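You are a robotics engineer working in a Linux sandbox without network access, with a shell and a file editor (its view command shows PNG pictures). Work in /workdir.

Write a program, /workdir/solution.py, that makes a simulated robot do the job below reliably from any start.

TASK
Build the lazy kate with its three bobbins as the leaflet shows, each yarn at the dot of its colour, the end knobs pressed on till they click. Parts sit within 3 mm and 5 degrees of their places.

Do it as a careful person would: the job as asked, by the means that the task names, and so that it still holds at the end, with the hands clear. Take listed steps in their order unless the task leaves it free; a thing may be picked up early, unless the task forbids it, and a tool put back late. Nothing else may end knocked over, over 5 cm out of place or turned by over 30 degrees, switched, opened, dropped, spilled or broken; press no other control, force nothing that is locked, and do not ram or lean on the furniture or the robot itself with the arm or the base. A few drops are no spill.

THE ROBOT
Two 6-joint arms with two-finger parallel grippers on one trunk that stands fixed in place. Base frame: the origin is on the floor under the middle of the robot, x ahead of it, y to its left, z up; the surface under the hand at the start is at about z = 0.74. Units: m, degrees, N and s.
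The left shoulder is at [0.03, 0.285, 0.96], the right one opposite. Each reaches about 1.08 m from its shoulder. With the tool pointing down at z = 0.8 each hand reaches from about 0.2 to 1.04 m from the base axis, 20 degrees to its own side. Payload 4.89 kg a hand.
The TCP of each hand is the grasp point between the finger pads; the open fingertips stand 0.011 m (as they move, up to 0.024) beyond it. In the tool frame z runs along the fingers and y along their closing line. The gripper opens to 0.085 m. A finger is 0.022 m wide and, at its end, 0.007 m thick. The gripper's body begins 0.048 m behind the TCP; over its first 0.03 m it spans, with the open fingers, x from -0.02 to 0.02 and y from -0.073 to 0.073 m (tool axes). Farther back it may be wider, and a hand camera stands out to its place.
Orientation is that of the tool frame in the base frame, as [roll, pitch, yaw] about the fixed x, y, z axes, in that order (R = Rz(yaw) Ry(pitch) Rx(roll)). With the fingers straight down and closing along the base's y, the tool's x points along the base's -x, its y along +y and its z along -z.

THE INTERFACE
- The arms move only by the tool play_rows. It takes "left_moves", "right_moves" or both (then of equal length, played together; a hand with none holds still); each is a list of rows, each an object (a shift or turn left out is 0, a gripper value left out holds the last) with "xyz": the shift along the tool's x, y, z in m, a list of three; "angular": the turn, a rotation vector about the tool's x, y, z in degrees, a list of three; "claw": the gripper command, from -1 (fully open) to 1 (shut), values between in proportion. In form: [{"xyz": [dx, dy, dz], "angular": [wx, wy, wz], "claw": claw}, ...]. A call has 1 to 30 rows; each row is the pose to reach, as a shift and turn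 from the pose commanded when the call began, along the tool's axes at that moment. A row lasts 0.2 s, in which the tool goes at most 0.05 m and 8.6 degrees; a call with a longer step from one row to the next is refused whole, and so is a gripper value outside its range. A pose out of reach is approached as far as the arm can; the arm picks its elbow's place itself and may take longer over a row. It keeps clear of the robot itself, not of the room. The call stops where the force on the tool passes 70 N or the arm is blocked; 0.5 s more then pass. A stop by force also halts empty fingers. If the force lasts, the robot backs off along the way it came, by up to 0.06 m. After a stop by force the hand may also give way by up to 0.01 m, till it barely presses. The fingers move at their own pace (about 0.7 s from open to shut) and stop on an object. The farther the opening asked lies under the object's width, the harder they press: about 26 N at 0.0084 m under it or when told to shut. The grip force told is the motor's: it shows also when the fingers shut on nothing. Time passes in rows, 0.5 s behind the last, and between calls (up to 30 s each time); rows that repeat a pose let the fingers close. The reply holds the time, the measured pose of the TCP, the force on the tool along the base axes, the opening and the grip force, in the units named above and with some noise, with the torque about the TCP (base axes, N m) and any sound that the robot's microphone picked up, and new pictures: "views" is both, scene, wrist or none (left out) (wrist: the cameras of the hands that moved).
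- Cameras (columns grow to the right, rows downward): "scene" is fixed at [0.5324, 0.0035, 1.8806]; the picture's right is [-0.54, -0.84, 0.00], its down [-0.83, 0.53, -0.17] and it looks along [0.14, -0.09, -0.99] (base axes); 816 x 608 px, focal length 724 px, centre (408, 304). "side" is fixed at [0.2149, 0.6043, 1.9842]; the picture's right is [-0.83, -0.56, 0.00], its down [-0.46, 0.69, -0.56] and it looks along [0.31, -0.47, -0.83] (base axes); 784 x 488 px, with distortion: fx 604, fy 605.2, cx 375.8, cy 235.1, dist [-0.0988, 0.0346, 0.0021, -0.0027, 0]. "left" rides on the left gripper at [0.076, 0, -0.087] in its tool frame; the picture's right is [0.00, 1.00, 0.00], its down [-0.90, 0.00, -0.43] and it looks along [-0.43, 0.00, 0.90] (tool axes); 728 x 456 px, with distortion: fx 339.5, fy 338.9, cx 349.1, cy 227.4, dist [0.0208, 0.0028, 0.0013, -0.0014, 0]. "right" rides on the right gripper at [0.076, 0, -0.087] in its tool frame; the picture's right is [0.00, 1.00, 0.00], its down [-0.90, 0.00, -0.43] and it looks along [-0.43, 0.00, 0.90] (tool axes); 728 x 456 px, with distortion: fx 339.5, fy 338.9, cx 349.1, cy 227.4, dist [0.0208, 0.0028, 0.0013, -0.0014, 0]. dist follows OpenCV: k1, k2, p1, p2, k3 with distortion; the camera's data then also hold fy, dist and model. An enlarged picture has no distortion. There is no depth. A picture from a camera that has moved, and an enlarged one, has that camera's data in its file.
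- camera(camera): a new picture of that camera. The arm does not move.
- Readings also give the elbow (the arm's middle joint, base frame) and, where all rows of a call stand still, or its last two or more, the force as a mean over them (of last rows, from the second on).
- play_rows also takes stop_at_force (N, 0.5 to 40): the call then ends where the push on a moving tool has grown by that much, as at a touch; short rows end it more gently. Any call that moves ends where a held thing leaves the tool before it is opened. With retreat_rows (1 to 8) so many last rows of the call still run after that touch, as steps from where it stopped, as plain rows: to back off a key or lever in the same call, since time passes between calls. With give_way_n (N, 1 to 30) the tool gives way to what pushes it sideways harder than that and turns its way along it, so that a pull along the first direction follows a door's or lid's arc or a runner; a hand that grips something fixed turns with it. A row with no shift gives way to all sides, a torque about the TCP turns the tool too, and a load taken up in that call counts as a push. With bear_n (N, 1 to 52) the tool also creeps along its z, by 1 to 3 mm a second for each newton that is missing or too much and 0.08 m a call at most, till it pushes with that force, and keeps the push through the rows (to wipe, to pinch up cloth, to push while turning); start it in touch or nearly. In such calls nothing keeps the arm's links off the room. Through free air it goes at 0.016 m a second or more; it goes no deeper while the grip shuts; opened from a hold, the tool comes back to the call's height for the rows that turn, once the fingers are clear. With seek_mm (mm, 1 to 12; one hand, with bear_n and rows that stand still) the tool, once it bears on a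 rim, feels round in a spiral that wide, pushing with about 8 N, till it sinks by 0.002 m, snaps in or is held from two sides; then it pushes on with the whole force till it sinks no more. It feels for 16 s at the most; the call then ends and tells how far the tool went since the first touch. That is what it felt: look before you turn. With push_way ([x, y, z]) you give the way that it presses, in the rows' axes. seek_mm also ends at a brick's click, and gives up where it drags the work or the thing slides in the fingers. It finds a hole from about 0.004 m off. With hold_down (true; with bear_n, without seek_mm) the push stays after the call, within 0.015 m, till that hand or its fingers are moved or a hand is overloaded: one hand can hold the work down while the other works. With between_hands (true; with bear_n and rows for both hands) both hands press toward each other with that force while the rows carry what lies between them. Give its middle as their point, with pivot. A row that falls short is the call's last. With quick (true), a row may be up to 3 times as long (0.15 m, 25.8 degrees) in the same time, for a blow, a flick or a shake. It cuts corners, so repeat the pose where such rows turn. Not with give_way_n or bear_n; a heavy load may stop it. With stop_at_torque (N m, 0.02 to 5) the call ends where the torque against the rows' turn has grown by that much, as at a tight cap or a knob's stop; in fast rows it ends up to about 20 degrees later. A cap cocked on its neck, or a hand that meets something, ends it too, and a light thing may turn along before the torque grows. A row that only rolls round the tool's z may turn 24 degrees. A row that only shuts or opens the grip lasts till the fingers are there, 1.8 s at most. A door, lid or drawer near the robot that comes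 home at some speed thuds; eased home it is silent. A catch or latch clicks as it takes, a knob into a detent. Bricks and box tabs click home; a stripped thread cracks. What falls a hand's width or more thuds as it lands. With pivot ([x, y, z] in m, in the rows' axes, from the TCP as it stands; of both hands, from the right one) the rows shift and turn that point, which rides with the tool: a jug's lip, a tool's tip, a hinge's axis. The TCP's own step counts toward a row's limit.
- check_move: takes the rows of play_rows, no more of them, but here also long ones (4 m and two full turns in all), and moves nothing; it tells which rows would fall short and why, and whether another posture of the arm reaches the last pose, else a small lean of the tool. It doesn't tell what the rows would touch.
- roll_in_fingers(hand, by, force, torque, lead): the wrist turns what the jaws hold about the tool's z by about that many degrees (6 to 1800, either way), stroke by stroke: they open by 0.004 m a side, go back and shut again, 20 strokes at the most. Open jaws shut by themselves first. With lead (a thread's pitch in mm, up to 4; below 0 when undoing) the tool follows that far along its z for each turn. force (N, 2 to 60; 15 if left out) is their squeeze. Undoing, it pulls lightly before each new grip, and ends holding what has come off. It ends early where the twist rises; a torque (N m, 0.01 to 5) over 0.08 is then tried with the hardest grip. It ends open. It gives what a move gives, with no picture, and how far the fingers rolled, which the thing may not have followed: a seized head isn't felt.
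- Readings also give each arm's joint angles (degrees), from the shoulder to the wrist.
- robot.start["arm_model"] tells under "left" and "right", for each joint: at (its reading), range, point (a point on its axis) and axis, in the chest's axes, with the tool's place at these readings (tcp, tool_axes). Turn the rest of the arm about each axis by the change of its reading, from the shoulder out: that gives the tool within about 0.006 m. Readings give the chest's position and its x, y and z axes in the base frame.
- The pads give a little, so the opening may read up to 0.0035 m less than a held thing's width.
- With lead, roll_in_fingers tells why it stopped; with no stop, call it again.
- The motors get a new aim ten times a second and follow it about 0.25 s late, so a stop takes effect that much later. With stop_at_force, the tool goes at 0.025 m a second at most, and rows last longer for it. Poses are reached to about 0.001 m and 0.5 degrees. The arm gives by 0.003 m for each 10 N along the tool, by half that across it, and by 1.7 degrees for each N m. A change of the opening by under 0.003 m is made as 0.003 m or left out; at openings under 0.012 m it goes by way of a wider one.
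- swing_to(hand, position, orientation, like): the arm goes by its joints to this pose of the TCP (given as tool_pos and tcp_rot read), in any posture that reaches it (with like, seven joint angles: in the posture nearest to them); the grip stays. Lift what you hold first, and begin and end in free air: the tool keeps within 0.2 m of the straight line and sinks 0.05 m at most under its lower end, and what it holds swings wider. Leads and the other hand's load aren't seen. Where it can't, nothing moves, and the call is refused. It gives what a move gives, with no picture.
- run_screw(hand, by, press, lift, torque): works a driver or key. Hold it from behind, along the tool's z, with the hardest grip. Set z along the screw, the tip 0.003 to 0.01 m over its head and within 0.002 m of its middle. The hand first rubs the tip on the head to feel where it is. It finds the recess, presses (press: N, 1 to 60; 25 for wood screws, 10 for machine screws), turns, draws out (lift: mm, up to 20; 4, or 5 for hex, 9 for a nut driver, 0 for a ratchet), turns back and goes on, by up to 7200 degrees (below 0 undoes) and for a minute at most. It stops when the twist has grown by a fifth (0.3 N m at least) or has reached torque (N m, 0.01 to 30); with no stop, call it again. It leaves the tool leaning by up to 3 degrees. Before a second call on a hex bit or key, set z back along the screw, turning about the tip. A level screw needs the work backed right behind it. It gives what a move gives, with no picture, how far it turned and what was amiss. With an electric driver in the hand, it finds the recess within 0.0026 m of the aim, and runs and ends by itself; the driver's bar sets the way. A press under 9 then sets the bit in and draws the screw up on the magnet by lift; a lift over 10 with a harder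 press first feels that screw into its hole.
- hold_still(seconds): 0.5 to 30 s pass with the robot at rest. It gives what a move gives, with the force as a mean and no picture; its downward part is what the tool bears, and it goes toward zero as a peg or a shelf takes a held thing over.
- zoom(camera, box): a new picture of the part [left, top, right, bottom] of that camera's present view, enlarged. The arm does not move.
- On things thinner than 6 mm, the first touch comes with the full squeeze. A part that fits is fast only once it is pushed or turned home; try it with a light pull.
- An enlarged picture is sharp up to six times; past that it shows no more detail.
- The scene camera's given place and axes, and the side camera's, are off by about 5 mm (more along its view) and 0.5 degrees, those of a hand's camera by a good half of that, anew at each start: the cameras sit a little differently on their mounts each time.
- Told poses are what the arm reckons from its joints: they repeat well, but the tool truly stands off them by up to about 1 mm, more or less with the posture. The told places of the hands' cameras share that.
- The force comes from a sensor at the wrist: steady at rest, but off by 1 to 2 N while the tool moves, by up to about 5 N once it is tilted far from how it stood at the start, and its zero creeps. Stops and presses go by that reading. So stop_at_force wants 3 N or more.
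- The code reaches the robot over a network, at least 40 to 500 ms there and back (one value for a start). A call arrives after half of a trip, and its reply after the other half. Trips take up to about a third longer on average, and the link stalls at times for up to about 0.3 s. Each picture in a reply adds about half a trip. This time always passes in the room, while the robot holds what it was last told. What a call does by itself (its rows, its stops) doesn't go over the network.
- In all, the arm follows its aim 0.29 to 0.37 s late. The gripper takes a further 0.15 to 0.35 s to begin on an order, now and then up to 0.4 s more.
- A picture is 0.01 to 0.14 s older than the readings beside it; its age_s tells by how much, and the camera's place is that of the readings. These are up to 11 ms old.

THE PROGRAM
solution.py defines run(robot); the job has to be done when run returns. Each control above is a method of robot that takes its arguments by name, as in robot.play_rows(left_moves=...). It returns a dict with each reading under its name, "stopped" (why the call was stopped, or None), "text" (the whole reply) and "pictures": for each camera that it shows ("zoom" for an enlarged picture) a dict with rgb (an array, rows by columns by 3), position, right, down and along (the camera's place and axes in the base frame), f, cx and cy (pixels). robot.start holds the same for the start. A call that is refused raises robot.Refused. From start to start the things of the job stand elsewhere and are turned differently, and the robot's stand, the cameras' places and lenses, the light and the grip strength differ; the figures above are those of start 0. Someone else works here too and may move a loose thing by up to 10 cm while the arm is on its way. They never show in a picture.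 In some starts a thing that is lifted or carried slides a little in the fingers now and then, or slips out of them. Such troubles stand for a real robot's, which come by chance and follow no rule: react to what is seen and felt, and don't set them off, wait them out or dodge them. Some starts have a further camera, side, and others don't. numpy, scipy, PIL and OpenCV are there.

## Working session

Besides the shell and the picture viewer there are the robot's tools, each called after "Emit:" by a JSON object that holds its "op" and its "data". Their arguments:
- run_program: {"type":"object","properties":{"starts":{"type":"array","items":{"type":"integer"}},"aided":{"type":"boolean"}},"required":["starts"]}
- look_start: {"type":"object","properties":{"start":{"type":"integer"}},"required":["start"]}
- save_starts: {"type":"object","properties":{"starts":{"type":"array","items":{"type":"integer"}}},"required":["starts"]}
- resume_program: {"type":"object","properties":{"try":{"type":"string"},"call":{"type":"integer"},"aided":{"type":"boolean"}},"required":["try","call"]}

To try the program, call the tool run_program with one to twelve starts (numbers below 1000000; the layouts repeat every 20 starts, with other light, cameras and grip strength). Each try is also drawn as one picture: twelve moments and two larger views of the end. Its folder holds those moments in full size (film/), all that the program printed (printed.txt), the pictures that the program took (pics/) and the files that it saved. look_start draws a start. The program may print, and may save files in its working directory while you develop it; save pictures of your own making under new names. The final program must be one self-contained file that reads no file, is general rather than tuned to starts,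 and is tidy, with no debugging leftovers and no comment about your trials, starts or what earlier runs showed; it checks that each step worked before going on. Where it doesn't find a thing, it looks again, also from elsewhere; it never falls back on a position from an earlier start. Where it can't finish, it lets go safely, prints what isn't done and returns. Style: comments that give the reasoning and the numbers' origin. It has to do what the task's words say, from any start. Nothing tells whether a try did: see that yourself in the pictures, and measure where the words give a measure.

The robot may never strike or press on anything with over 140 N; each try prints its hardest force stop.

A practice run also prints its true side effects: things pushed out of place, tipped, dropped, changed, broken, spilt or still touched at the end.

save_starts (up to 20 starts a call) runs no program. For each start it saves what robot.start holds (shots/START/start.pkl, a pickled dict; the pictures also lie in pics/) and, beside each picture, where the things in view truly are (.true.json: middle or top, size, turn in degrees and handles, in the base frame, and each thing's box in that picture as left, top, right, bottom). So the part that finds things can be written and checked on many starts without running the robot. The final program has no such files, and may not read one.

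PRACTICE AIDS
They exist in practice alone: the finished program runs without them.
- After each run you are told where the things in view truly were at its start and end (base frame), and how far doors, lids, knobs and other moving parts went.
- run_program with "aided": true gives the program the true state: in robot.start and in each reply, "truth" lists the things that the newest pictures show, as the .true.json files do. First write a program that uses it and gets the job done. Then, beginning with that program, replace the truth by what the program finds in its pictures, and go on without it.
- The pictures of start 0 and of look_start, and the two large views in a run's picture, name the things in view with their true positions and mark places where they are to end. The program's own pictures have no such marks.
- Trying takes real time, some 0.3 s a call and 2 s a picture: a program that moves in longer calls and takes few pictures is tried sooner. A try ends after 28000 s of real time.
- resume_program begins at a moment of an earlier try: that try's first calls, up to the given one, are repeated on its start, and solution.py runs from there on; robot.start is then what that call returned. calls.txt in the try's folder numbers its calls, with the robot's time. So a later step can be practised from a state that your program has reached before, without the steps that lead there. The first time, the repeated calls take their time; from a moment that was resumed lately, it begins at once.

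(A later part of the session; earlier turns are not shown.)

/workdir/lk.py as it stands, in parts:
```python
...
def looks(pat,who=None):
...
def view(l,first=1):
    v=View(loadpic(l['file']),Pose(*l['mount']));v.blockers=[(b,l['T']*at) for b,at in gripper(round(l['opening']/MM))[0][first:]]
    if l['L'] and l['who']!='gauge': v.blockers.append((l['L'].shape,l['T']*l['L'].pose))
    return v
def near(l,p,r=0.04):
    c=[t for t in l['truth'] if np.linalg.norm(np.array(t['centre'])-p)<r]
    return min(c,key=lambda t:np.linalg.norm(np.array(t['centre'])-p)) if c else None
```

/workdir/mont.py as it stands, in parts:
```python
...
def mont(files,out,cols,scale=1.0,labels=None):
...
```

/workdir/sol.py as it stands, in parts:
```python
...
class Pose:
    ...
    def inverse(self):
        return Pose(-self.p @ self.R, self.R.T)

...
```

```bash
cd /workdir && cat src/f_job.py; cat src/z_log.py
```

```text
# ----------------------------------------------------------------- the job

# The leaflet's steps in their order, with how high each layer's top ends over the base. The bar
# rests on the rods' shoulders, 3 mm clear of the flanges.
TOPS = {kind: top * MM for kind, top in
        dict(rod=131, washer=9, whorl=23, core=93, flange=103, bar=118, knob=137).items()}
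BITES = {"rod": 54 * MM, "core": 25 * MM, "knob": 15 * MM}     # how far the fingertips reach down a tall part
SAFE_HEIGHT = 0.19          # over the table: the finished kate is 169 mm high
SPARE = 12 * MM             # by so much the fingers open wider than a part
SEEN = 0.2                  # the agreement from which a thing counts as seen
ATTEMPTS = 6


def parking(hand):
    """Drawn back beside the trunk, out of the other arm's way and of the scene camera's view."""
    return Pose([0.33, 0.55 * hand.outward, 1.12], pointing_down(0))


def grasps(thing):
    """The ways to take a thing: (cost, tool pose). Leaning and turning cost a little."""
    shape = thing.shape

    def tool(tips, R):
        return Pose(tips - R[:, 2] * tip_reach(shape.width), R)

    if thing.lies:
        # Leaning 45 degrees toward its top, the hand can stand it up. From above it can only move it.
        yaw = heading(thing.pose.axis)
        for cost, half, lean, below_top in ((0, 0, 45, min(22 * MM, shape.height / 2)),
                                            *[(6 + abs(lean) / 10, half, lean, shape.height / 2) for half in (0, 180) for lean in (0, -20, 20)]):
            R = pointing_down(yaw + half, lean)
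            room = shape.radius - 1.5 * MM - 11 * MM * abs(np.sin(np.radians(lean)))
            if abs(heading(-R[:, 0])) <= 110:
                yield cost, tool(thing.pose(-below_top * UP) + R[:, 2] * min(14 * MM, room / -R[2, 2]), R)
        return
    along = half_turn(heading(thing.pose.R[:, 0]))
    for yaw, lean in itertools.product([along] if shape is BAR else range(-90, 91, 10), (0, -15, 15, -30, 30)):
        # The lower corner of the 22 mm wide fingers stays 2 mm over what the thing stands on.
        bite = min(BITES.get(thing.kind, 1), shape.height - 2 * MM - 11 * MM * abs(np.sin(np.radians(lean))))
        if bite > 4 * MM:
            yield abs(yaw) / 60 + abs(lean) / 5, tool(thing.pose(-bite * UP), swing(UP, thing.pose.axis) @ pointing_down(yaw, lean))


def opening_for(thing):
    return min(thing.shape.width + SPARE, FULL_OPEN)


class Job:
    def __init__(self, robot):
        self.robot = robot
        self.left, self.right = self.hands = [Hand(robot, "left"), Hand(robot, "right")]
        self.table = Table()
        self.scene_mount = Pose()
        self.yarns = []         # the dots' colours, place by place
        self.clicked = set()

    # Getting about

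    def travel(self, hand, *targets, opening=None):
        """Straight up, across over everything, and down through the targets."""
        self.make_way(hand)
        self.fly(hand, *targets, opening=opening)

    def make_way(self, hand):
        self.park(self.left if hand is self.right else self.right)

    def fly(self, hand, *targets, opening=None):
        ends = hand.aim, targets[0]
        height = self.safe_level(hand)
        while True:
            over = [hand.within_reach(end.raised(max(0, height - end.p[2]))) for end in ends]
            way = [over[0].nudged(k * over[0].offset_to(over[1])) for k in np.linspace(0.1, 0.9, 9)]
            if height > 1.1 or not self.table.leaflet or all(clearance(tool, FULL_OPEN, [self.table.leaflet]) > 20 * MM for tool in way):
                break
            height += 30 * MM
        legs = [via for via, end in zip(over, ends) if via.p[2] > end.p[2] + 3 * MM]
        if hand.aim.p[2] < height - 40 * MM:        # ease off the surface, or out of a socket
            hand.move(hand.aim.raised(24 * MM), *legs, *targets, step=[12 * MM] + [FAST] * (len(legs) + len(targets)), opening=opening)
        else:
            hand.move(*legs, *targets, opening=opening)

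    def safe_level(self, hand):
        """The TCP's height at which the fingers and their load, however turned, pass over everything."""
        return self.table.level + SAFE_HEIGHT + (np.linalg.norm(hand.load.hull, axis=1).max() if hand.load else tip_reach(0))

    def park(self, hand):
        if np.linalg.norm(hand.pose.p - parking(hand).p) > 30 * MM:
            self.fly(hand, parking(hand))

    def holder(self):
        return next((hand for hand in self.hands if hand.load), None)

    # Finding the base and the parts

    def scene(self):
        for hand in self.hands:
            self.park(hand)
        return View(self.robot.camera(camera="scene")["pictures"]["scene"], self.scene_mount)

    def hand_charts(self):
        """Wide views from the hands, for what the scene camera does not show."""
        for hand, x, y in itertools.product(self.hands, (0.62, 0.8), (0.4, 0.1)):
            self.travel(hand, hand.within_reach(Pose([x, y * hand.outward, self.table.level + 0.34], pointing_down(0))))
            yield Chart(hand.look())

    def prepare(self):
        """Measure the base and, on it, how each camera truly sits. Then list the parts."""
        self.table = table = Table()
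        for chart in itertools.chain([Chart(self.scene())], self.hand_charts()):
            table.leaflet = table.leaflet or chart.leaflet(table.level)
            table.find_base(chart)
            if table.base:
                break
        else:
            raise Setback("the base is not to be seen")
        views = self.calibrate(self.right) + self.calibrate(self.left)
        table.level = table.base.p[2] - BASE.height

        # Of the three dots, blue has the most blue against red, and yellow the least blue against green.
        tints = np.median([tint_of(view.sample(view.blurred(1.5), view.project(table.base(DOTS)))) for view in views], axis=0)
        blue, yellow = np.argmax(tints[:, 1] - tints[:, 0]), np.argmin(tints[:, 1])
        if blue == yellow or np.ptp(tints[:, 1]) < 0.5:
            raise Setback("the dots' colours are unclear")
        self.yarns = ["blue" if place == blue else "yellow" if place == yellow else "red" for place in range(3)]

        view = self.scene()
        seen, score = fit([view], BASE, [table.base], grid(24 * MM, 2 * MM), 2 * MM, [10 * MM, 10 * MM, 15 * MM, 0.5, 0.5, 1])
        if score > SEEN:
            view.camera = table.base * seen.inverse() * view.camera
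            self.scene_mount = view.told.inverse() * view.camera
        table.leaflet = None
        table.survey(Chart(view))

    def calibrate(self, hand):
        """Five views of the base, from different sides and angles, fix both its pose and the camera's mount."""
        base, views, matches = self.table.base, [], []
        for yaw, lean, distance, off in ((0, 0, 0.34, 17), (-70, 0, 0.28, 17), (0, 20, 0.28, 10), (70, 0, 0.28, 17), (0, -20, 0.28, 22)):
            self.travel(hand, hand.within_reach(camera_on(base.p, pointing_down(yaw, lean), distance, off)), opening=FULL_OPEN)
            view = hand.look(base.p, 0.11 if views else 0.15)
            turns = [0] if views else [by + half for by in (-3, -1.5, 0, 1.5, 3) for half in (0, 180)]
            poses = [resting(BASE, turn(UP, by) @ base.R, base(BASE.middle), base.p[2] - BASE.height) for by in turns]
            seen, score = fit([view], BASE, poses, grid((10 if views else 24) * MM, 1.5 * MM), 1.5 * MM, [5 * MM] * 3 + [0.5, 0.5, 1])
            if score < SEEN:
                raise Setback("the base is not where it was")
            if not views:
                base = Pose(seen.p, turn(UP, heading(seen.R[:, 0])))
            views.append(view)
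            matches.append(view.match(BASE, seen, 1.5, 0.7))

        def unpack(x):
            return Pose().nudged(x[:6]), base.nudged(np.r_[x[6:9], 0, 0, x[9]])

        def errors(x):
            mount, pose = unpack(x)
            return np.concatenate([misfit(view, m, pose, view.told * mount) * np.sqrt(m[3]) for view, m in zip(views, matches)])

        best = least_squares(errors, np.zeros(10), loss="soft_l1", f_scale=0.2, x_scale=1e-3)
        if np.median(abs(best.fun)) > 0.8:      # pixels; views that agree leave about 0.3
            raise Setback("the views of the base disagree")
        hand.mount, self.table.base = unpack(best.x)
        return views

    def sight_base(self, hand, points, margin):
        """Correct the base's place from a picture of the part round these points."""
        base = self.table.base
        poses = [base.nudged(np.radians([0, 0, 0, 0, 0, by])) for by in (0, -2, 2)]
        base, score = fit([hand.look(points, margin)], BASE, poses, grid(12 * MM, 1.2 * MM), 1.2 * MM, [3 * MM, 3 * MM, 0, 0, 0, 2])
        if score < SEEN:
            raise Setback("the base is not where it was")
        self.table.base = base

    def look_round(self, attempt):
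        """After a setback nothing is taken to be where it was."""
        hand, table = self.holder(), self.table
        if hand:        # a load stays over the table, so its own camera has to do
            R = pointing_down((0, 40, -40)[attempt % 3])
            self.travel(hand, hand.within_reach(Pose(table.base([0, 0, 0.33]) + [0.03, 0, 0], R)))
            table.find_base(Chart(hand.look()))
            self.sight_base(hand, table.base.p, 0.15)
            return
        for chart in itertools.chain([Chart(self.scene())], self.hand_charts() if attempt > 2 else []):
            table.find_base(chart)
            table.survey(chart)

    def locate(self, views, thing, span):
        """A loose thing's pose from close views. Which level it rests on is tried out too."""
        shape, doubt = thing.shape, [2 * MM, 2 * MM, MM, 1, 1, 3]
        floors = self.table.floors(thing.middle, 25 * MM)

        def guesses(turns, floors):
            for R, floor in itertools.product(turns, floors):
                height = resting(shape, R, thing.middle, floor)(shape.middle)[2]
                yield resting(shape, R, views[0].at_height(thing.middle, height), floor)

        if thing.kind == "rod" and not thing.lies:
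            shape, poses = rod_top(ROD.height - SOCKET_DEPTH), [thing.pose]
        elif thing.lies or shape is BAR:
            poses = guesses([turn(UP, by) @ thing.pose.R for by in np.arange(-8, 8.1, 1 if shape is BAR else 4)], floors)
        else:
            poses = guesses([np.eye(3)], floors)
        pose, score = fit(views, shape, poses, grid(span, MM), MM, doubt)
        if thing.kind in ("washer", "whorl", "flange") and (len(floors) > 1 or score < 1.5 * SEEN):
            # A disc at a tray's edge may hang over it.
            turns = [turn(turn(UP, way)[0], by) for way in range(0, 360, 30) for by in (10, 20, 30)]
            leaning = fit(views, shape, guesses(turns, [min(floors)]), grid(span, 1.5 * MM), 1.5 * MM, [3 * MM] * 3 + [8, 8, 0])
            if leaning[1] > 1.15 * score:
                pose, score = leaning
        if score < SEEN:
            raise Setback(f"the {thing.name} is not where it was")
        if angle_between(pose.axis, UP) < 4:
            pose = Pose(pose.p, swing(pose.axis, UP) @ pose.R)
        return Thing(thing.name, pose, thing.score)

    # Taking and putting down

    def options(self, hand, thing, place):
        """The grasps as (rating, gap to other things, tool pose), the best first.

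        A tight gap counts against a grasp, and so does an arm that is stretched, here or at the thing's place."""
        others = [other for other in self.table.things() if other.distance(thing.middle) < 0.25]
        rated = []
        for cost, tool in sorted(grasps(thing), key=lambda grasp: grasp[0]):
            if rated and cost > min(option[0] for option in rated) + 3.1:
                break
            gap = clearance(tool, opening_for(thing), others)
            stretch = hand.overreach(tool) + (0 if thing.lies else self.stance(hand, Load.taken(thing, tool), place)[0])
            rated.append((cost + stretch / (2 * MM) + max(0, 7 - gap / MM) + 10 * (gap < MM), gap, tool))
        return sorted(rated, key=lambda option: option[0])

    def pick(self, name, place):
        """Go to the likeliest such part, measure it from high up and again from just above, and grip it."""
        table = self.table
        listed = sorted([thing for thing in table.loose if thing.name == name], key=lambda thing: -thing.score)
        if not listed:
            raise Setback(f"no {name} is to be seen")
        thing = listed[0]
        table.loose.remove(thing)
        hand = min(self.hands, key=lambda hand: self.options(hand, thing, place)[0][0] - 5 * hand.outward * (thing.middle - table.base.p)[1])
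        self.make_way(hand)

        def approach():
            _, gap, grasp = next((option for option in self.options(hand, thing, place) if hand.reaches(option[2])), (0, 0, None))
            if grasp is None:
                raise Setback(f"the {name} is out of reach")
            tips = gripper(round(opening_for(thing) / MM))[1]
            hover = grasp.raised(thing.hull[:, 2].max() + 12 * MM - grasp(tips)[:, 2].min())
            return grasp, gap, hover, hand.within_reach(hover.raised(max(0.11, self.safe_level(hand) - hover.p[2])))

        def hover_over(hover, high):
            if clearance(hover, opening_for(thing), table.things()) < 2 * MM:
                raise Setback(f"there is no room for the hand over the {name}")
            hand.move(*[high] * int(np.linalg.norm(hand.aim.offset_to(hover)[3:]) > np.radians(5)), hover)

        grasp, gap, hover, high = approach()
        self.travel(hand, high, opening=opening_for(thing))
        views = [hand.look(thing.hull, 20 * MM)]
        thing = self.locate(views, thing, 14 * MM)
        grasp, gap, hover, high = approach()
        hover_over(hover, high)
        views.append(hand.look(thing.hull, 8 * MM))
        thing = self.locate(views, thing, 4 * MM)
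        grasp, gap, hover, high = approach()
        if gap < 0.8 * MM:
            raise Setback(f"there is no room for the fingers at the {name}")
        if np.linalg.norm(hand.aim.offset_to(hover) * [1, 1, 0, 0.1, 0.1, 0.1]) > 1.5 * MM:
            hover_over(hover, high)
        hand.move(grasp, step=5 * MM, stop_at_force=8)
        if hand.pose.p[2] > grasp.p[2] + 3 * MM:
            raise Setback(f"the fingers met something on their way to the {name}")
        hand.move(hand.aim, opening=0)
        if not hand.grips(thing.shape):
            hand.move(hand.aim, opening=opening_for(thing))
            raise Setback(f"the fingers did not close on the {name}")
        hand.load = Load.taken(thing, hand.pose)
        return hand

    def release(self, hand):
        """Open, and rise clear."""
        opening, hand.load = opening_for(hand.load), None
        high = hand.within_reach(hand.aim.raised(max(50 * MM, self.safe_level(hand) - hand.aim.p[2])))
        hand.move(hand.aim, hand.aim.raised(24 * MM), high, step=[FAST, 12 * MM, FAST], opening=opening)

    def put_down(self, hand, place):
        """Stand the load on a free spot; or, if the grip does not allow that, lay it where a better grip can be had."""
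        load, table = hand.load, self.table
        turns = [load.upright(yaw) if load.tilt < 55 else turn(UP, yaw - heading(-hand.aim.R[:, 0])) @ hand.aim.R for yaw in (0, 45, -45, 90, -90)]
        for spot, R in itertools.product(table.free_spots([0.68, 0.3 * hand.outward]), turns):
            floor = table.floors(spot, 0)[0]
            thing = Thing(load.name, resting(load.shape, R @ load.pose.R, spot, floor))
            others = [other for other in table.things() if other.hull[:, 2].max() > floor + 2 * MM]
            if table.floors(spot, 8 * MM + np.abs(thing.hull - spot)[:, :2].max()) != [floor] or min(other.distance(thing.hull).min() for other in others) < 18 * MM:
                continue
            tool = thing.pose * load.pose.inverse()
            if clearance(tool, opening_for(load), others) > 8 * MM and self.options(hand, thing, place)[0][0] < (8 if load.tilt < 55 else 2) and hand.reaches(tool):
                self.travel(hand, tool.raised(15 * MM))
                hand.move(tool.raised(-8 * MM), step=2.5 * MM, stop_at_force=4)
                self.release(hand)
                table.loose.append(thing)
                return
        raise Setback(f"there is no room to put the {load.name} down")

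    # Putting together

    def gauge(self, hand):
        """Measure how the load sits in the fingers, since it may have slid or tipped there."""
        held = hand.carried()
        shape = held.shape.squashed(1, hand.opening / held.shape.width, 1) if held.kind == "washer" else held.shape
        view = hand.look(held.hull, 12 * MM, at_load=True)
        axes, doubt = hand.pose.R.T, [1.5 * MM] * 3 + [1.5] * 3
        if held.kind == "rod":
            pose, score = fit([view], ROD_HEAD, [held.pose], grid(np.array([1.5, 22]) * MM, 0.25 * MM, [axes[1], held.pose.axis]), 0.25 * MM, [0.2 * MM] * 3 + [0] * 3)
            if score < SEEN:
                raise Setback(f"the {held.name} is not seen clearly in the fingers")
            hand.load = Load(held.name, hand.pose.inverse() * pose)
            return
        pose, score = fit([view], shape, [held.pose], grid(np.array([0.5, 1.5, 2.5]) * MM, 0.5 * MM, axes), 0.5 * MM, doubt)
        grip = hand.pose * Pose([0, 0, tip_reach(hand.opening) - min(BITES.get(held.kind, 0), 38 * MM) / 2])
        tick = 2 * MM / np.linalg.norm(held.hull - grip.p, axis=1).max()        # moves its far end by 2 mm
        tipped = [grip.nudged(np.r_[0, 0, 0, axes[1] * by]) * grip.inverse() * held.pose for by in grid(0.3, tick, [[1]])[:, 0]]
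        slid = fit([view], shape, tipped, grid(np.array([8, 14]) * MM, 1.5 * MM, axes[::2]), 1.5 * MM, doubt)
        if slid[1] > 1.15 * score:
            pose, score = slid
        if score < SEEN:
            raise Setback(f"the {held.name} is not seen clearly in the fingers")
        hand.load = Load(held.name, hand.pose.inverse() * pose)

    def bare_length(self, place):
        """How much of the rod still shows."""
        return TOPS["rod"] - max([0] + [pose.p[2] for (name, at), pose in self.table.built.items()
                                        if name != "rod" and (at == place or name == "bar")])

    def stance(self, hand, load, place):
        """Where to hold a load so that the camera sees both it and its place: (overreach, yaw, tool pose).

        A rod waits 55 mm over its hole; the rest 30 mm over the rod's tip and 35 mm aside."""
        base, stances = self.table.base, []
        for yaw in [half_turn(heading(base.R[:, 0]))] if load.kind == "bar" else (0, 30, -30, 60, -60, 90, -90):
            over = load.over(base(PLACES[place] + (55 * MM if load.kind == "rod" else TOPS["rod"] + 30 * MM) * UP), yaw)
            inward = np.copysign(1, turn(UP, yaw)[:, 1] @ (hand.shoulder - base.p))
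            aside = {"rod": [0, 0, 0], "bar": [15, 35 * inward, 0]}.get(load.kind, [35, 0, 0])
            waiting = over.shifted(turn(UP, yaw) @ aside * MM)
            stances.append((max(hand.overreach(over), hand.overreach(waiting)), yaw, waiting))
        return min(stances, key=lambda stance: stance[0])

    def sight_tip(self, hand, place):
        tip, length = self.table.base * Pose(PLACES[place] + TOPS["rod"] * UP), min(self.bare_length(place), 45 * MM)
        view = hand.look([tip.p, tip(-length * UP)], 14 * MM)
        tip, score = fit([view], rod_top(length), [tip], grid(5 * MM, 0.4 * MM), 0.4 * MM, [2 * MM, 2 * MM, 0.3 * MM, 0.5, 0.5, 0])
        if score < SEEN:
            raise Setback("a rod's tip is not where it should be")
        return tip.p

    def lower(self, hand, entry, depth, needed, within):
        """Feel the load down from the pose where it enters, by depth at the most. Fails short of needed."""
        hand.move(entry.raised(22 * MM), entry.raised(12 * MM), step=[FAST, 10 * MM])
        hand.line_up(entry, hand.load.foot, within)
        start = hand.aim.raised(entry.p[2] - hand.pose.p[2])
        hand.move(start.raised(2 * MM), start.raised(-min(6 * MM, depth)), start.raised(-depth),
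                  step=[4 * MM, 1.6 * MM, 5 * MM if depth > 30 * MM else 2.5 * MM], stop_at_force=7)
        if entry.p[2] - hand.pose.p[2] < needed:
            raise Setback(f"the {hand.load.name} did not go in")

    def insert(self, hand, place):
        """Stand a rod in its hole, or lead another part down its rod as far as the hand has room."""
        _, yaw, waiting = self.stance(hand, hand.load, place)
        self.travel(hand, hand.within_reach(waiting))
        self.gauge(hand)
        load = hand.load
        if load.kind == "rod":
            self.sight_base(hand, self.table.base(PLACES[place]), 75 * MM)
            return self.lower(hand, load.over(self.table.base(PLACES[place]), yaw), HOLE_DEPTH + 3 * MM, HOLE_DEPTH - 4 * MM, 0.5 * MM)
        if load.kind == "bar":
            yaw += half_turn(yaw - heading(load.upright(yaw) @ load.pose.R[:, 0]))
        entry, depth = load.over(self.sight_tip(hand, place), yaw), self.bare_length(place) + MM
        while depth > 10 * MM and clearance(entry.raised(-depth), opening_for(load), self.table.kate()) < 2.5 * MM:
            depth -= 2 * MM
        if load.kind == "knob":        # it meets its catch 11 mm down
            self.lower(hand, entry, depth, 8 * MM, 0.35 * MM)
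        else:
            self.lower(hand, entry, depth, min(depth - 3 * MM, 20 * MM), 0.4 * MM if load.kind == "bar" else MM)

    def confirm(self, hand, name, place):
        """See that the part sits at its place and height, if need be from several sides."""
        thing = Thing(name, self.table.base * Pose(PLACES[place] + TOPS[name.split()[-1]] * UP))
        shape = rod_top(TOPS["rod"]) if name == "rod" else thing.shape
        for yaw in (None, 0, 60, -60):
            if yaw is not None or name == "bar":
                above = thing.pose.p * [1, 1, 0] + (self.safe_level(hand) + 50 * MM) * UP
                self.travel(hand, hand.within_reach(Pose(above, pointing_down(yaw or 0))))
            view = hand.look(thing.pose(shape.hull), 12 * MM)
            pose, score = fit([view], shape, [thing.pose], grid(np.array([1.6, 1.6, 4]) * MM, 0.8 * MM, np.eye(3)), 0.8 * MM, [MM, MM, 2 * MM, 1, 1, 1])
            if score > SEEN and np.all(abs(pose.p - thing.pose.p) < np.array([3, 3, 4.5]) * MM):
                return self.table.base.inverse() * thing.pose
        raise Setback(f"the {name} is not seen in its place")

    def add(self, name, place):
        hand = self.holder() or self.pick(name, place)
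        for _ in range(2):      # a part that lay on its side is stood up, after being moved if need be
            if hand.load.tilt > 38:
                self.put_down(hand, place)
                hand = self.pick(name, place)
        self.insert(hand, place)
        self.release(hand)
        self.table.built[name, place] = self.confirm(hand, name, place)
        if not self.table.missing(name):
            self.table.loose = [thing for thing in self.table.loose if thing.name != name]

    def press(self, place):
        """The pads would slide along a knob before it clicks, so the shut fingertips push on its top."""
        top = self.table.base(PLACES[place] + TOPS["knob"] * UP)
        hand = min(self.hands, key=lambda hand: np.linalg.norm(hand.pose.p - top))
        for lean in (0, -15, -30):      # leaning back, the arm reaches farther, and pushes with the fingertips' edge
            R = pointing_down(heading(top - hand.shoulder), lean)
            tool = Pose(top - R @ [11 * MM if lean else 0, 0, tip_reach(0)], R)
            if not hand.overreach(tool.raised(25 * MM)):
                break
        self.travel(hand, tool.raised(8 * MM), opening=0)
        # The arm gives 3 mm for each 10 N, so the rows have to lead well past the knob's top.
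        hand.clicks = 0
        hand.move(tool.raised(-35 * MM), step=1.5 * MM, stop_at_force=36)
        hand.move(tool.raised(25 * MM))
        if not hand.clicks:
            raise Setback("a knob did not click")
        self.clicked.add(place)

    def persist(self, step, *arguments):
        for attempt in range(ATTEMPTS):
            try:
                if attempt and step != self.prepare:
                    self.look_round(attempt)
                return step(*arguments)
            except (Setback, self.robot.Refused) as setback:
                print("Setback:", setback)
        raise Setback(f"{ATTEMPTS} attempts failed")

    def build(self):
        self.persist(self.prepare)
        for kind in TOPS:
            parts = [(f"{self.yarns[place]} core" if kind == "core" else kind, place) for place in ([1] if kind == "bar" else range(3))]
            # A lying part goes last, when the others have left room to stand it up.
            for name, place in sorted(parts, key=lambda part: any(thing.lies for thing in self.table.loose if thing.name == part[0])):
                self.persist(self.add, name, place)
                if kind == "knob":
                    self.persist(self.press, place)


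def run(robot):
    job = Job(robot)
    try:
        job.build()
        print("The lazy kate is built.")
    except Setback as setback:
        print("Not done:", setback, sorted(job.table.built))
        return
    for hand in job.hands:
        job.park(hand)
import sys,time,traceback
np.set_printoptions(precision=4,suppress=True,linewidth=200)
_F=open('log.txt','w')
def LOG(*a): print(*a,file=_F,flush=True)
_move=Hand.move
def move(h,*t,**o):
    try: return _move(h,*t,**o)
    finally:
        r=h.reply;extra=[l for l in r['text'].split('\n') if not l.startswith(('left','right','chest','time'))]
        LOG('  ',h.side[0],r['time'],sys._getframe(1).f_code.co_name,np.round(t[-1].p,4),'e',np.round((h.pose.p-t[-1].p)*1000,1),np.degrees(t[-1].offset_to(h.pose)[3:]).round(1),'F',r[h.side+'_force'],'w',h.opening,{k:v for k,v in o.items() if k!='step'} or '',[e[:160] for e in extra] or '')
Hand.move=move
_fit=fit
def fit(views,shape,poses,shifts,step,doubt):
    t0=time.process_time();poses=list(poses);p,s=_fit(views,shape,poses,shifts,step,doubt);g=poses[len(poses)//2]
    LOG('    fit',sys._getframe(1).f_code.co_name,f'{s:.2f}',p.p,'d',((p.p-g.p)*1000).round(1),'lean',np.degrees(p.axis[:2]).round(1),f'n{len(poses)} {time.process_time()-t0:.1f}s');return p,s
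def _wrap(name,after=None):
    f=getattr(Job,name)
    def g(self,*a):
        if not after: LOG('==',name,[x for x in a if isinstance(x,(str,int))])
        try: r=f(self,*a)
        except Setback as e: LOG('!!',name,e);raise
        if after: LOG('   ',name,after(self,r,*a))
        return r
    setattr(Job,name,g)
def _things(s,*a): return ' | '.join(f"{t.name} {t.middle.round(3)} {t.score:.2f}{' L' if t.lies else ''}" for t in s.table.things())
for n in('add','press','put_down'):_wrap(n)
_wrap('prepare',lambda s,r:(s.yarns,s.table.level,_things(s)));_wrap('look_round',lambda s,r,a:_things(s))
_wrap('calibrate',lambda s,r,h:(h.mount.p*1000,Rotation.from_matrix(h.mount.R).as_rotvec(degrees=True),s.table.base.p,heading(s.table.base.R[:,0])))
_wrap('options',lambda s,r,h,t,p:f'{h.side} yaw {heading(-r[0][2].R[:,0]):.0f} lean {angle_between(r[0][2].axis,-UP):.0f} rating {r[0][0]:.1f} gap {r[0][1]*1000:.1f}')
_wrap('gauge',lambda s,r,h:f'{(h.load.pose.p*1000).round(1)} {np.degrees(h.load.pose.axis[:2]).round(1)}')
_wrap('pick',lambda s,h,n,p:f'{(h.load.pose.p*1000).round(1)} {np.degrees(h.load.pose.axis[:2]).round(1)}')
_wrap('lower',lambda s,r,h,e,d,*a:f'depth {(e.p[2]-h.pose.p[2])*1000:.1f} of {d*1000:.1f} off {((e(h.load.foot)-h.pose(h.load.foot))[:2]*1000).round(1)}')
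import pickle
_LOOKS=[]
_look=Hand.look
class _Spy:
    def __init__(s,r): s._r=r;s.truth=None;s.n=0
    def __getattr__(s,k):
        v=getattr(s._r,k)
        if k in('start','Refused') or not callable(v): return v
        def f(**a):
            s.n+=1;r=v(**a)
            if k in('zoom','camera'): s.truth=r.get('truth');s.pic={q:w for q,w in list(r['pictures'].values())[0].items() if q!='rgb'}
            return r
        return f
def look(h,*a,**k):
    v=_look(h,*a,**k);who=sys._getframe(1).f_code.co_name
    _LOOKS.append(dict(who=who,n=h.robot.n,side=h.side,pose=(h.pose.p,h.pose.R),opening=h.opening,mount=(h.mount.p,h.mount.R),pic=h.robot.pic,truth=h.robot.truth,load=h.load and (h.load.name,h.load.pose.p,h.load.pose.R)))
    LOG('    look',who,'call',h.robot.n)
    T=h.robot.truth
    if T and who=='gauge':
        T=T['things'] if isinstance(T,dict) else T;m=h.carried().middle
        for t in T:
            if np.linalg.norm(np.array(t['centre'])-m)<0.04: LOG('    TRUTH',t['name'],'d',((np.array(t['centre'])-m)@h.pose.R*1000).round(1),'tilt',t.get('tilt'))
    return v
Hand.look=look
_run=run
def run(robot):
    try: _run(_Spy(robot))
    except Exception: LOG(traceback.format_exc());raise
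    finally: pickle.dump(_LOOKS,open('looks.pkl','wb'))
ATTEMPTS=2
```

```bash
cd /workdir && cat lk.py && cat t_rod3.py && cat t_mock.py && cat mont.py && ls runs | head -80
```

```text
from sol import *
from dv import loadpic,draw
from mont import mont
import pickle,re,glob,json,sys,time
np.set_printoptions(precision=2,suppress=True,linewidth=200)
def looks(pat,who=None):
    for run in sorted(glob.glob('/workdir/runs/'+pat)):
        L=pickle.load(open(run+'/looks.pkl','rb'))
        fs=[(f,json.load(open(f))) for f in sorted(glob.glob(run+'/pics/*.json')) if not f.endswith('true.json')]
        for l in L:
            if who and l['who'] not in who: continue
            p=l['pic'];f=next((f for f,d in fs if np.allclose(d['position'],p['position'],atol=6e-5) and abs(d['cx']-p['cx'])<0.06 and abs(d['f']-p['f'])<0.06),None)
            if f is None: continue
            l['file']=f.replace('.json','.png');l['run']=run[-3:];l['T']=Pose(*l['pose']);T=l['truth'] or [];l['truth']=T['things'] if isinstance(T,dict) else T
            l['L']=l['load'] and Load(l['load'][0],Pose(*l['load'][1:]))
            yield l
def view(l,first=1):
    v=View(loadpic(l['file']),Pose(*l['mount']));v.blockers=[(b,l['T']*at) for b,at in gripper(round(l['opening']/MM))[0][first:]]
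    if l['L'] and l['who']!='gauge': v.blockers.append((l['L'].shape,l['T']*l['L'].pose))
    return v
def near(l,p,r=0.04):
    c=[t for t in l['truth'] if np.linalg.norm(np.array(t['centre'])-p)<r]
    return min(c,key=lambda t:np.linalg.norm(np.array(t['centre'])-p)) if c else None
from lk import *
class Both:
    def __init__(s,*a): s.a=a
    def outline(s,eye,fine): return joined([x.outline(eye,fine) for x in s.a])
H=Turned((0,0),(1.8,0),(3,-3),(3,-25),smooth=(2,))
H2=Turned((0,0),(1.8,0),(3,-3),(3,-12),smooth=(2,3))
CR=Turned((3,-24),(3,-25),smooth=(0,))
FOOT=Turned((4,-145),(4,-151),(3,-152),(0,-152),smooth=(0,))
shapes=dict(H=H,H2=H2,H2C=Both(H2,CR),H2CF=Both(H2,CR,FOOT),H2F=Both(H2,FOOT))
E={k:[] for k in shapes}
for l in looks('010_start*',['gauge']):
    if l['L'].name!='rod': continue
    v=view(l);v.blockers=[];T=l['T'];t=near(l,T(l['L'].middle));c=T.inverse()(np.array(t['centre']))*1000
    d=c-l['L'].middle*1000
    g=T*l['L'].pose;axes=T.R.T;out=[]
    for k,sh in shapes.items():
        p,s=fit([v],sh,[g.shifted(axes[2]*0.005)],grid(np.array([9,1,14])*MM,0.4*MM,axes),0.4*MM,[3*MM]*3+[0]*3)
        e=(T.inverse()(p.p)-l['L'].pose.p)*1000;out+=[k,e[::2].round(1),round(s,2)]
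        if abs(d).max()<3:E[k].append(e)
    print(l['run'],d[::2].round(1),*out)
for k in E: print(k,np.median(E[k],0),np.std(E[k],0))
from dv import *
import sys,os
os.makedirs('/tmp/mock',exist_ok=True)
src=open('sol.py').read();S=int(sys.argv[1])
start=pickle.load(open(f'shots/{S}/start.pkl','rb'));scene=loadpic(sorted(glob.glob(f'runs/004_start{S}/pics/*_scene.png'))[-1]);tr=truth(S)
exec(src)
class Robot:
    class Refused(Exception):pass
    def __init__(s):
        s.start=start;s.r={k:v for k,v in start.items() if k!='pictures'};s.r['text']='heard: snap';s.r['stopped']=None;s.t=0
    def play_rows(s,**k):
        side='left' if 'left_moves' in k else 'right';rows=k[side+'_moves'];assert 0<len(rows)<=30
        P=Pose(s.r[side+'_tool_pos'],Rotation.from_euler('xyz',s.r[side+'_tcp_rot'],degrees=True).as_matrix());last=P
        for r in rows:
            Q=P*Pose(r['xyz'],Rotation.from_rotvec(r['angular'],degrees=True).as_matrix());d=last.offset_to(Q);assert np.linalg.norm(d[:3])<=.05 and np.degrees(np.linalg.norm(d[3:]))<=8.6;last=Q
            w_=Q([0,0,-.242])-[.06,.42*(1 if side=='left' else -1),.96];s.far=max(getattr(s,'far',0),np.linalg.norm(w_))
            if np.linalg.norm(w_)>.906: LOG('FAR',round(np.linalg.norm(w_),3))
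            if 'claw' in r:
                w=(1-r['claw'])/2*.085;s.r[side+'_width']=w if w>0 else max(0,s.r[side+'_width']-SPARE)
        s.t+=len(rows)*.2+1;s.r['time']=round(s.t,1)
        s.r[side+'_tool_pos']=Q.p;s.r[side+'_tcp_rot']=Rotation.from_matrix(Q.R).as_euler('xyz',degrees=True);return dict(s.r)
    def check_move(s,**k): return {'text':'ok'}
    def camera(s,camera): return {'pictures':{camera:scene if camera=='scene' else start['pictures'][camera]}}
    def zoom(s,camera,box): return {'pictures':{'zoom':start['pictures'][camera]}}
real=fit
def fit(views,shape,poses,shifts,step,doubt):
    poses=list(poses)
    if views[0].size[0]==scene['rgb'].shape[1] and views[0].camera.p[2]>1.5: return real(views,shape,poses,shifts,step,doubt)
    return poses[len(poses)//2],0.6
def cal(s,h):
    t=[t for t in tr if 'base' in t['name']][0];Q=turn(UP,t['yaw']);s.table.base=Pose(np.r_[t['centre'][:2],0.772]+Q@[0,0.006,0],Q)
    v=View(scene);p,_=real([v],BASE,[s.table.base],grid(.024,.002),.002,[.01,.01,.015,.5,.5,1]);v.camera=s.table.base*p.inverse()*v.camera
    return [v]
Job.calibrate=cal
Job.locate=lambda s,v,t,span:t
os.chdir('/tmp/mock');exec(open('/workdir/src/z_log.py').read().replace("'log.txt'",f"'log{S}.txt'"))
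R=Robot();run(R);print(S,R.t,R.far,time.process_time())
import sys,cv2,numpy as np
def mont(files,out,cols,scale=1.0,labels=None):
    ims=[cv2.imread(f) if isinstance(f,str) else f for f in files]
    ims=[cv2.resize(i,None,fx=scale,fy=scale,interpolation=cv2.INTER_AREA if scale<1 else cv2.INTER_CUBIC) for i in ims]
    h=max(i.shape[0] for i in ims);w=max(i.shape[1] for i in ims)
    rows=(len(ims)+cols-1)//cols
    M=np.zeros((h*rows,w*cols,3),np.uint8)
    for k,i in enumerate(ims):
        r,c=divmod(k,cols);M[r*h:r*h+i.shape[0],c*w:c*w+i.shape[1]]=i
        l=labels[k] if labels else (files[k][-28:] if isinstance(files[k],str) else str(k))
        cv2.putText(M,str(l),(c*w+4,r*h+14),0,0.45,(0,255,0),1)
    cv2.imwrite(out,M)
if __name__=='__main__':
    mont(sys.argv[4:],sys.argv[1],int(sys.argv[2]),float(sys.argv[3]))
002_start0
003_start0
004_start1
004_start11
004_start13
004_start17
004_start19
004_start2
004_start3
004_start4
004_start6
004_start7
004_start8
004_start9
005_start0
006_start0
007_start8
008_start21
008_start22
008_start29
008_start39
009_start21
009_start29
009_start37
009_start39
010_start100
010_start101
010_start102
010_start103
010_start104
010_start105
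010_start106
010_start107
010_start108
010_start109
010_start110
010_start111
```

```bash
cd /workdir && cat > /tmp/a.py <<'E'
from lk import *
ims=[];lab=[]
for l in looks('010_start*',['gauge']):
    if l['L'].name!='rod': continue
    v=view(l);T=l['T'];t=near(l,T(l['L'].middle));c=T.inverse()(np.array(t['centre']))*1000
    d=c-l['L'].middle*1000
    print(l['run'],l['side'],d.round(1),l['opening'],l['file'][-14:],v.focal[0], t if not ims else '')
    im=cv2.imread(l['file']);ims.append(im);lab.append(l['run']+str(d.round(1)))
sel=[0,3,9,10,21,22,24,25]
mont([ims[i] for i in sel if i<len(ims)],'v/a.png',3,0.8,[lab[i] for i in sel if i<len(ims)])
E
PYTHONPATH=. python /tmp/a.py
```

```text
Traceback (most recent call last):
  File "/tmp/a.py", line 1, in <module>
    from lk import *
  File "/workdir/lk.py", line 1, in <module>
    from sol import *
  File "/workdir/sol.py", line 5, in <module>
    import cv2
ModuleNotFoundError: No module named 'cv2'
```

View /workdir/v/a.png

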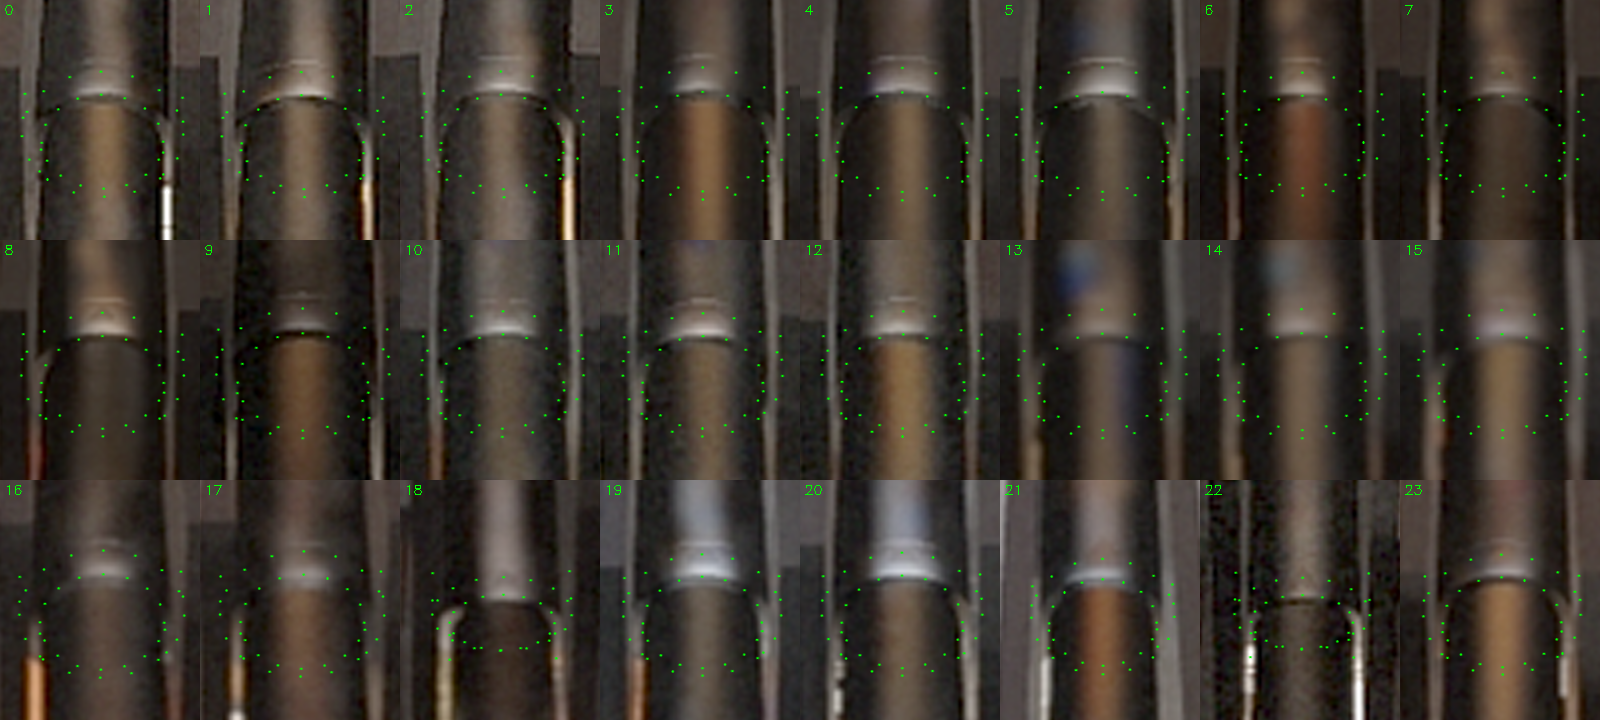

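```bash
cd /workdir && cp /tmp/a.py t_a.py && python t_a.py
```

```text
100 left [-1.4 -0.3 -0.8] 0.0082 s/048_zoom.png 538.1 {'name': 'steel rod', 'centre': [0.711, 0.039, 0.904], 'size': [0.008, 0.008, 0.152], 'yaw': -98.0, 'tilt': 0, 'foot_top_z': [0.828, 0.98]}
100 left [-1.7 -0.2 -0.5] 0.0082 s/073_zoom.png 538.4 
100 left [-1.2 -0.4 -1.2] 0.0082 s/093_zoom.png 539.5 
101 left [ 0.1 -0.4 -0. ] 0.0079 s/047_zoom.png 534.6 
101 left [-0.5  0.   0.7] 0.0079 s/067_zoom.png 533.5 
101 left [-0.1  0.4  0.4] 0.0079 s/088_zoom.png 535.1 
102 left [-0.8 -0.1 -1.1] 0.0079 s/047_zoom.png 552.7 
102 left [-0.9  0.3 -0.8] 0.0079 s/067_zoom.png 551.1 
102 left [-0.1  0.1 -0.9] 0.0079 s/088_zoom.png 551.4 
103 left [-0.2  0.1 -0. ] 0.0079 s/047_zoom.png 547.1 
103 left [7.4 0.3 0.6] 0.0079 s/067_zoom.png 543.2 
103 left [ 7.2 -0.2 -7.2] 0.0079 s/081_zoom.png 542.2 
104 left [ 0.4 -0.4  0.1] 0.0081 s/047_zoom.png 542.7 
104 left [-0.3  0.4  0.5] 0.0081 s/071_zoom.png 536.3 
104 left [ 0.   0.3 -0.9] 0.0081 s/093_zoom.png 541.5 
105 left [ 0.1  0.1 -0.2] 0.008 s/047_zoom.png 540.7 
105 left [ 0.4  0.2 -0.8] 0.008 s/067_zoom.png 540.3 
105 left [ 0.7 -0.2 -0.6] 0.008 s/088_zoom.png 538.4 
106 left [-1.8 -0.  -1.1] 0.008 s/048_zoom.png 541.9 
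106 left [-1.4 -0.2 -1.6] 0.008 s/068_zoom.png 539.5 
106 left [-1.7 -0.2 -2. ] 0.008 s/090_zoom.png 477.3 
107 left [-0.9 -0.1  0.3] 0.008 s/047_zoom.png 546.6 
107 left [-1.4 -0.4 -0.3] 0.008 s/070_zoom.png 547.9 
107 left [-1.3  0.3 15.4] 0.008 s/094_zoom.png 549.4 
108 left [-1.1 -0.1 -1.2] 0.0081 s/047_zoom.png 481.9 
108 left [ 6.  -0.  -0.3] 0.0081 s/069_zoom.png 548.7 
108 left [ 6.8  1.1 -6.8] 0.0081 s/083_zoom.png 572.5 
109 left [ 0.7  0.2 -0.2] 0.008 s/047_zoom.png 551.4 
109 left [0.2 0.2 0.4] 0.008 s/067_zoom.png 551.7 
109 left [ 0.6 -0.5 -0.3] 0.008 s/090_zoom.png 550.9 
110 left [-0.2  1.5 -1.4] 0.0082 s/048_zoom.png 576.9 
110 left [ 0.4  1.4 -1.6] 0.0082 s/068_zoom.png 575.9 
110 left [ 0.5  1.  -2. ] 0.0082 s/087_zoom.png 572.2 
111 left [ 0.   0.3 -0.8] 0.008 s/048_zoom.png 542.6 
111 left [-0.3 -0.1 -1.3] 0.008 s/068_zoom.png 542.2 
111 right [ 0.1  0.3 -0.5] 0.008 s/092_zoom.png 546.0 
```

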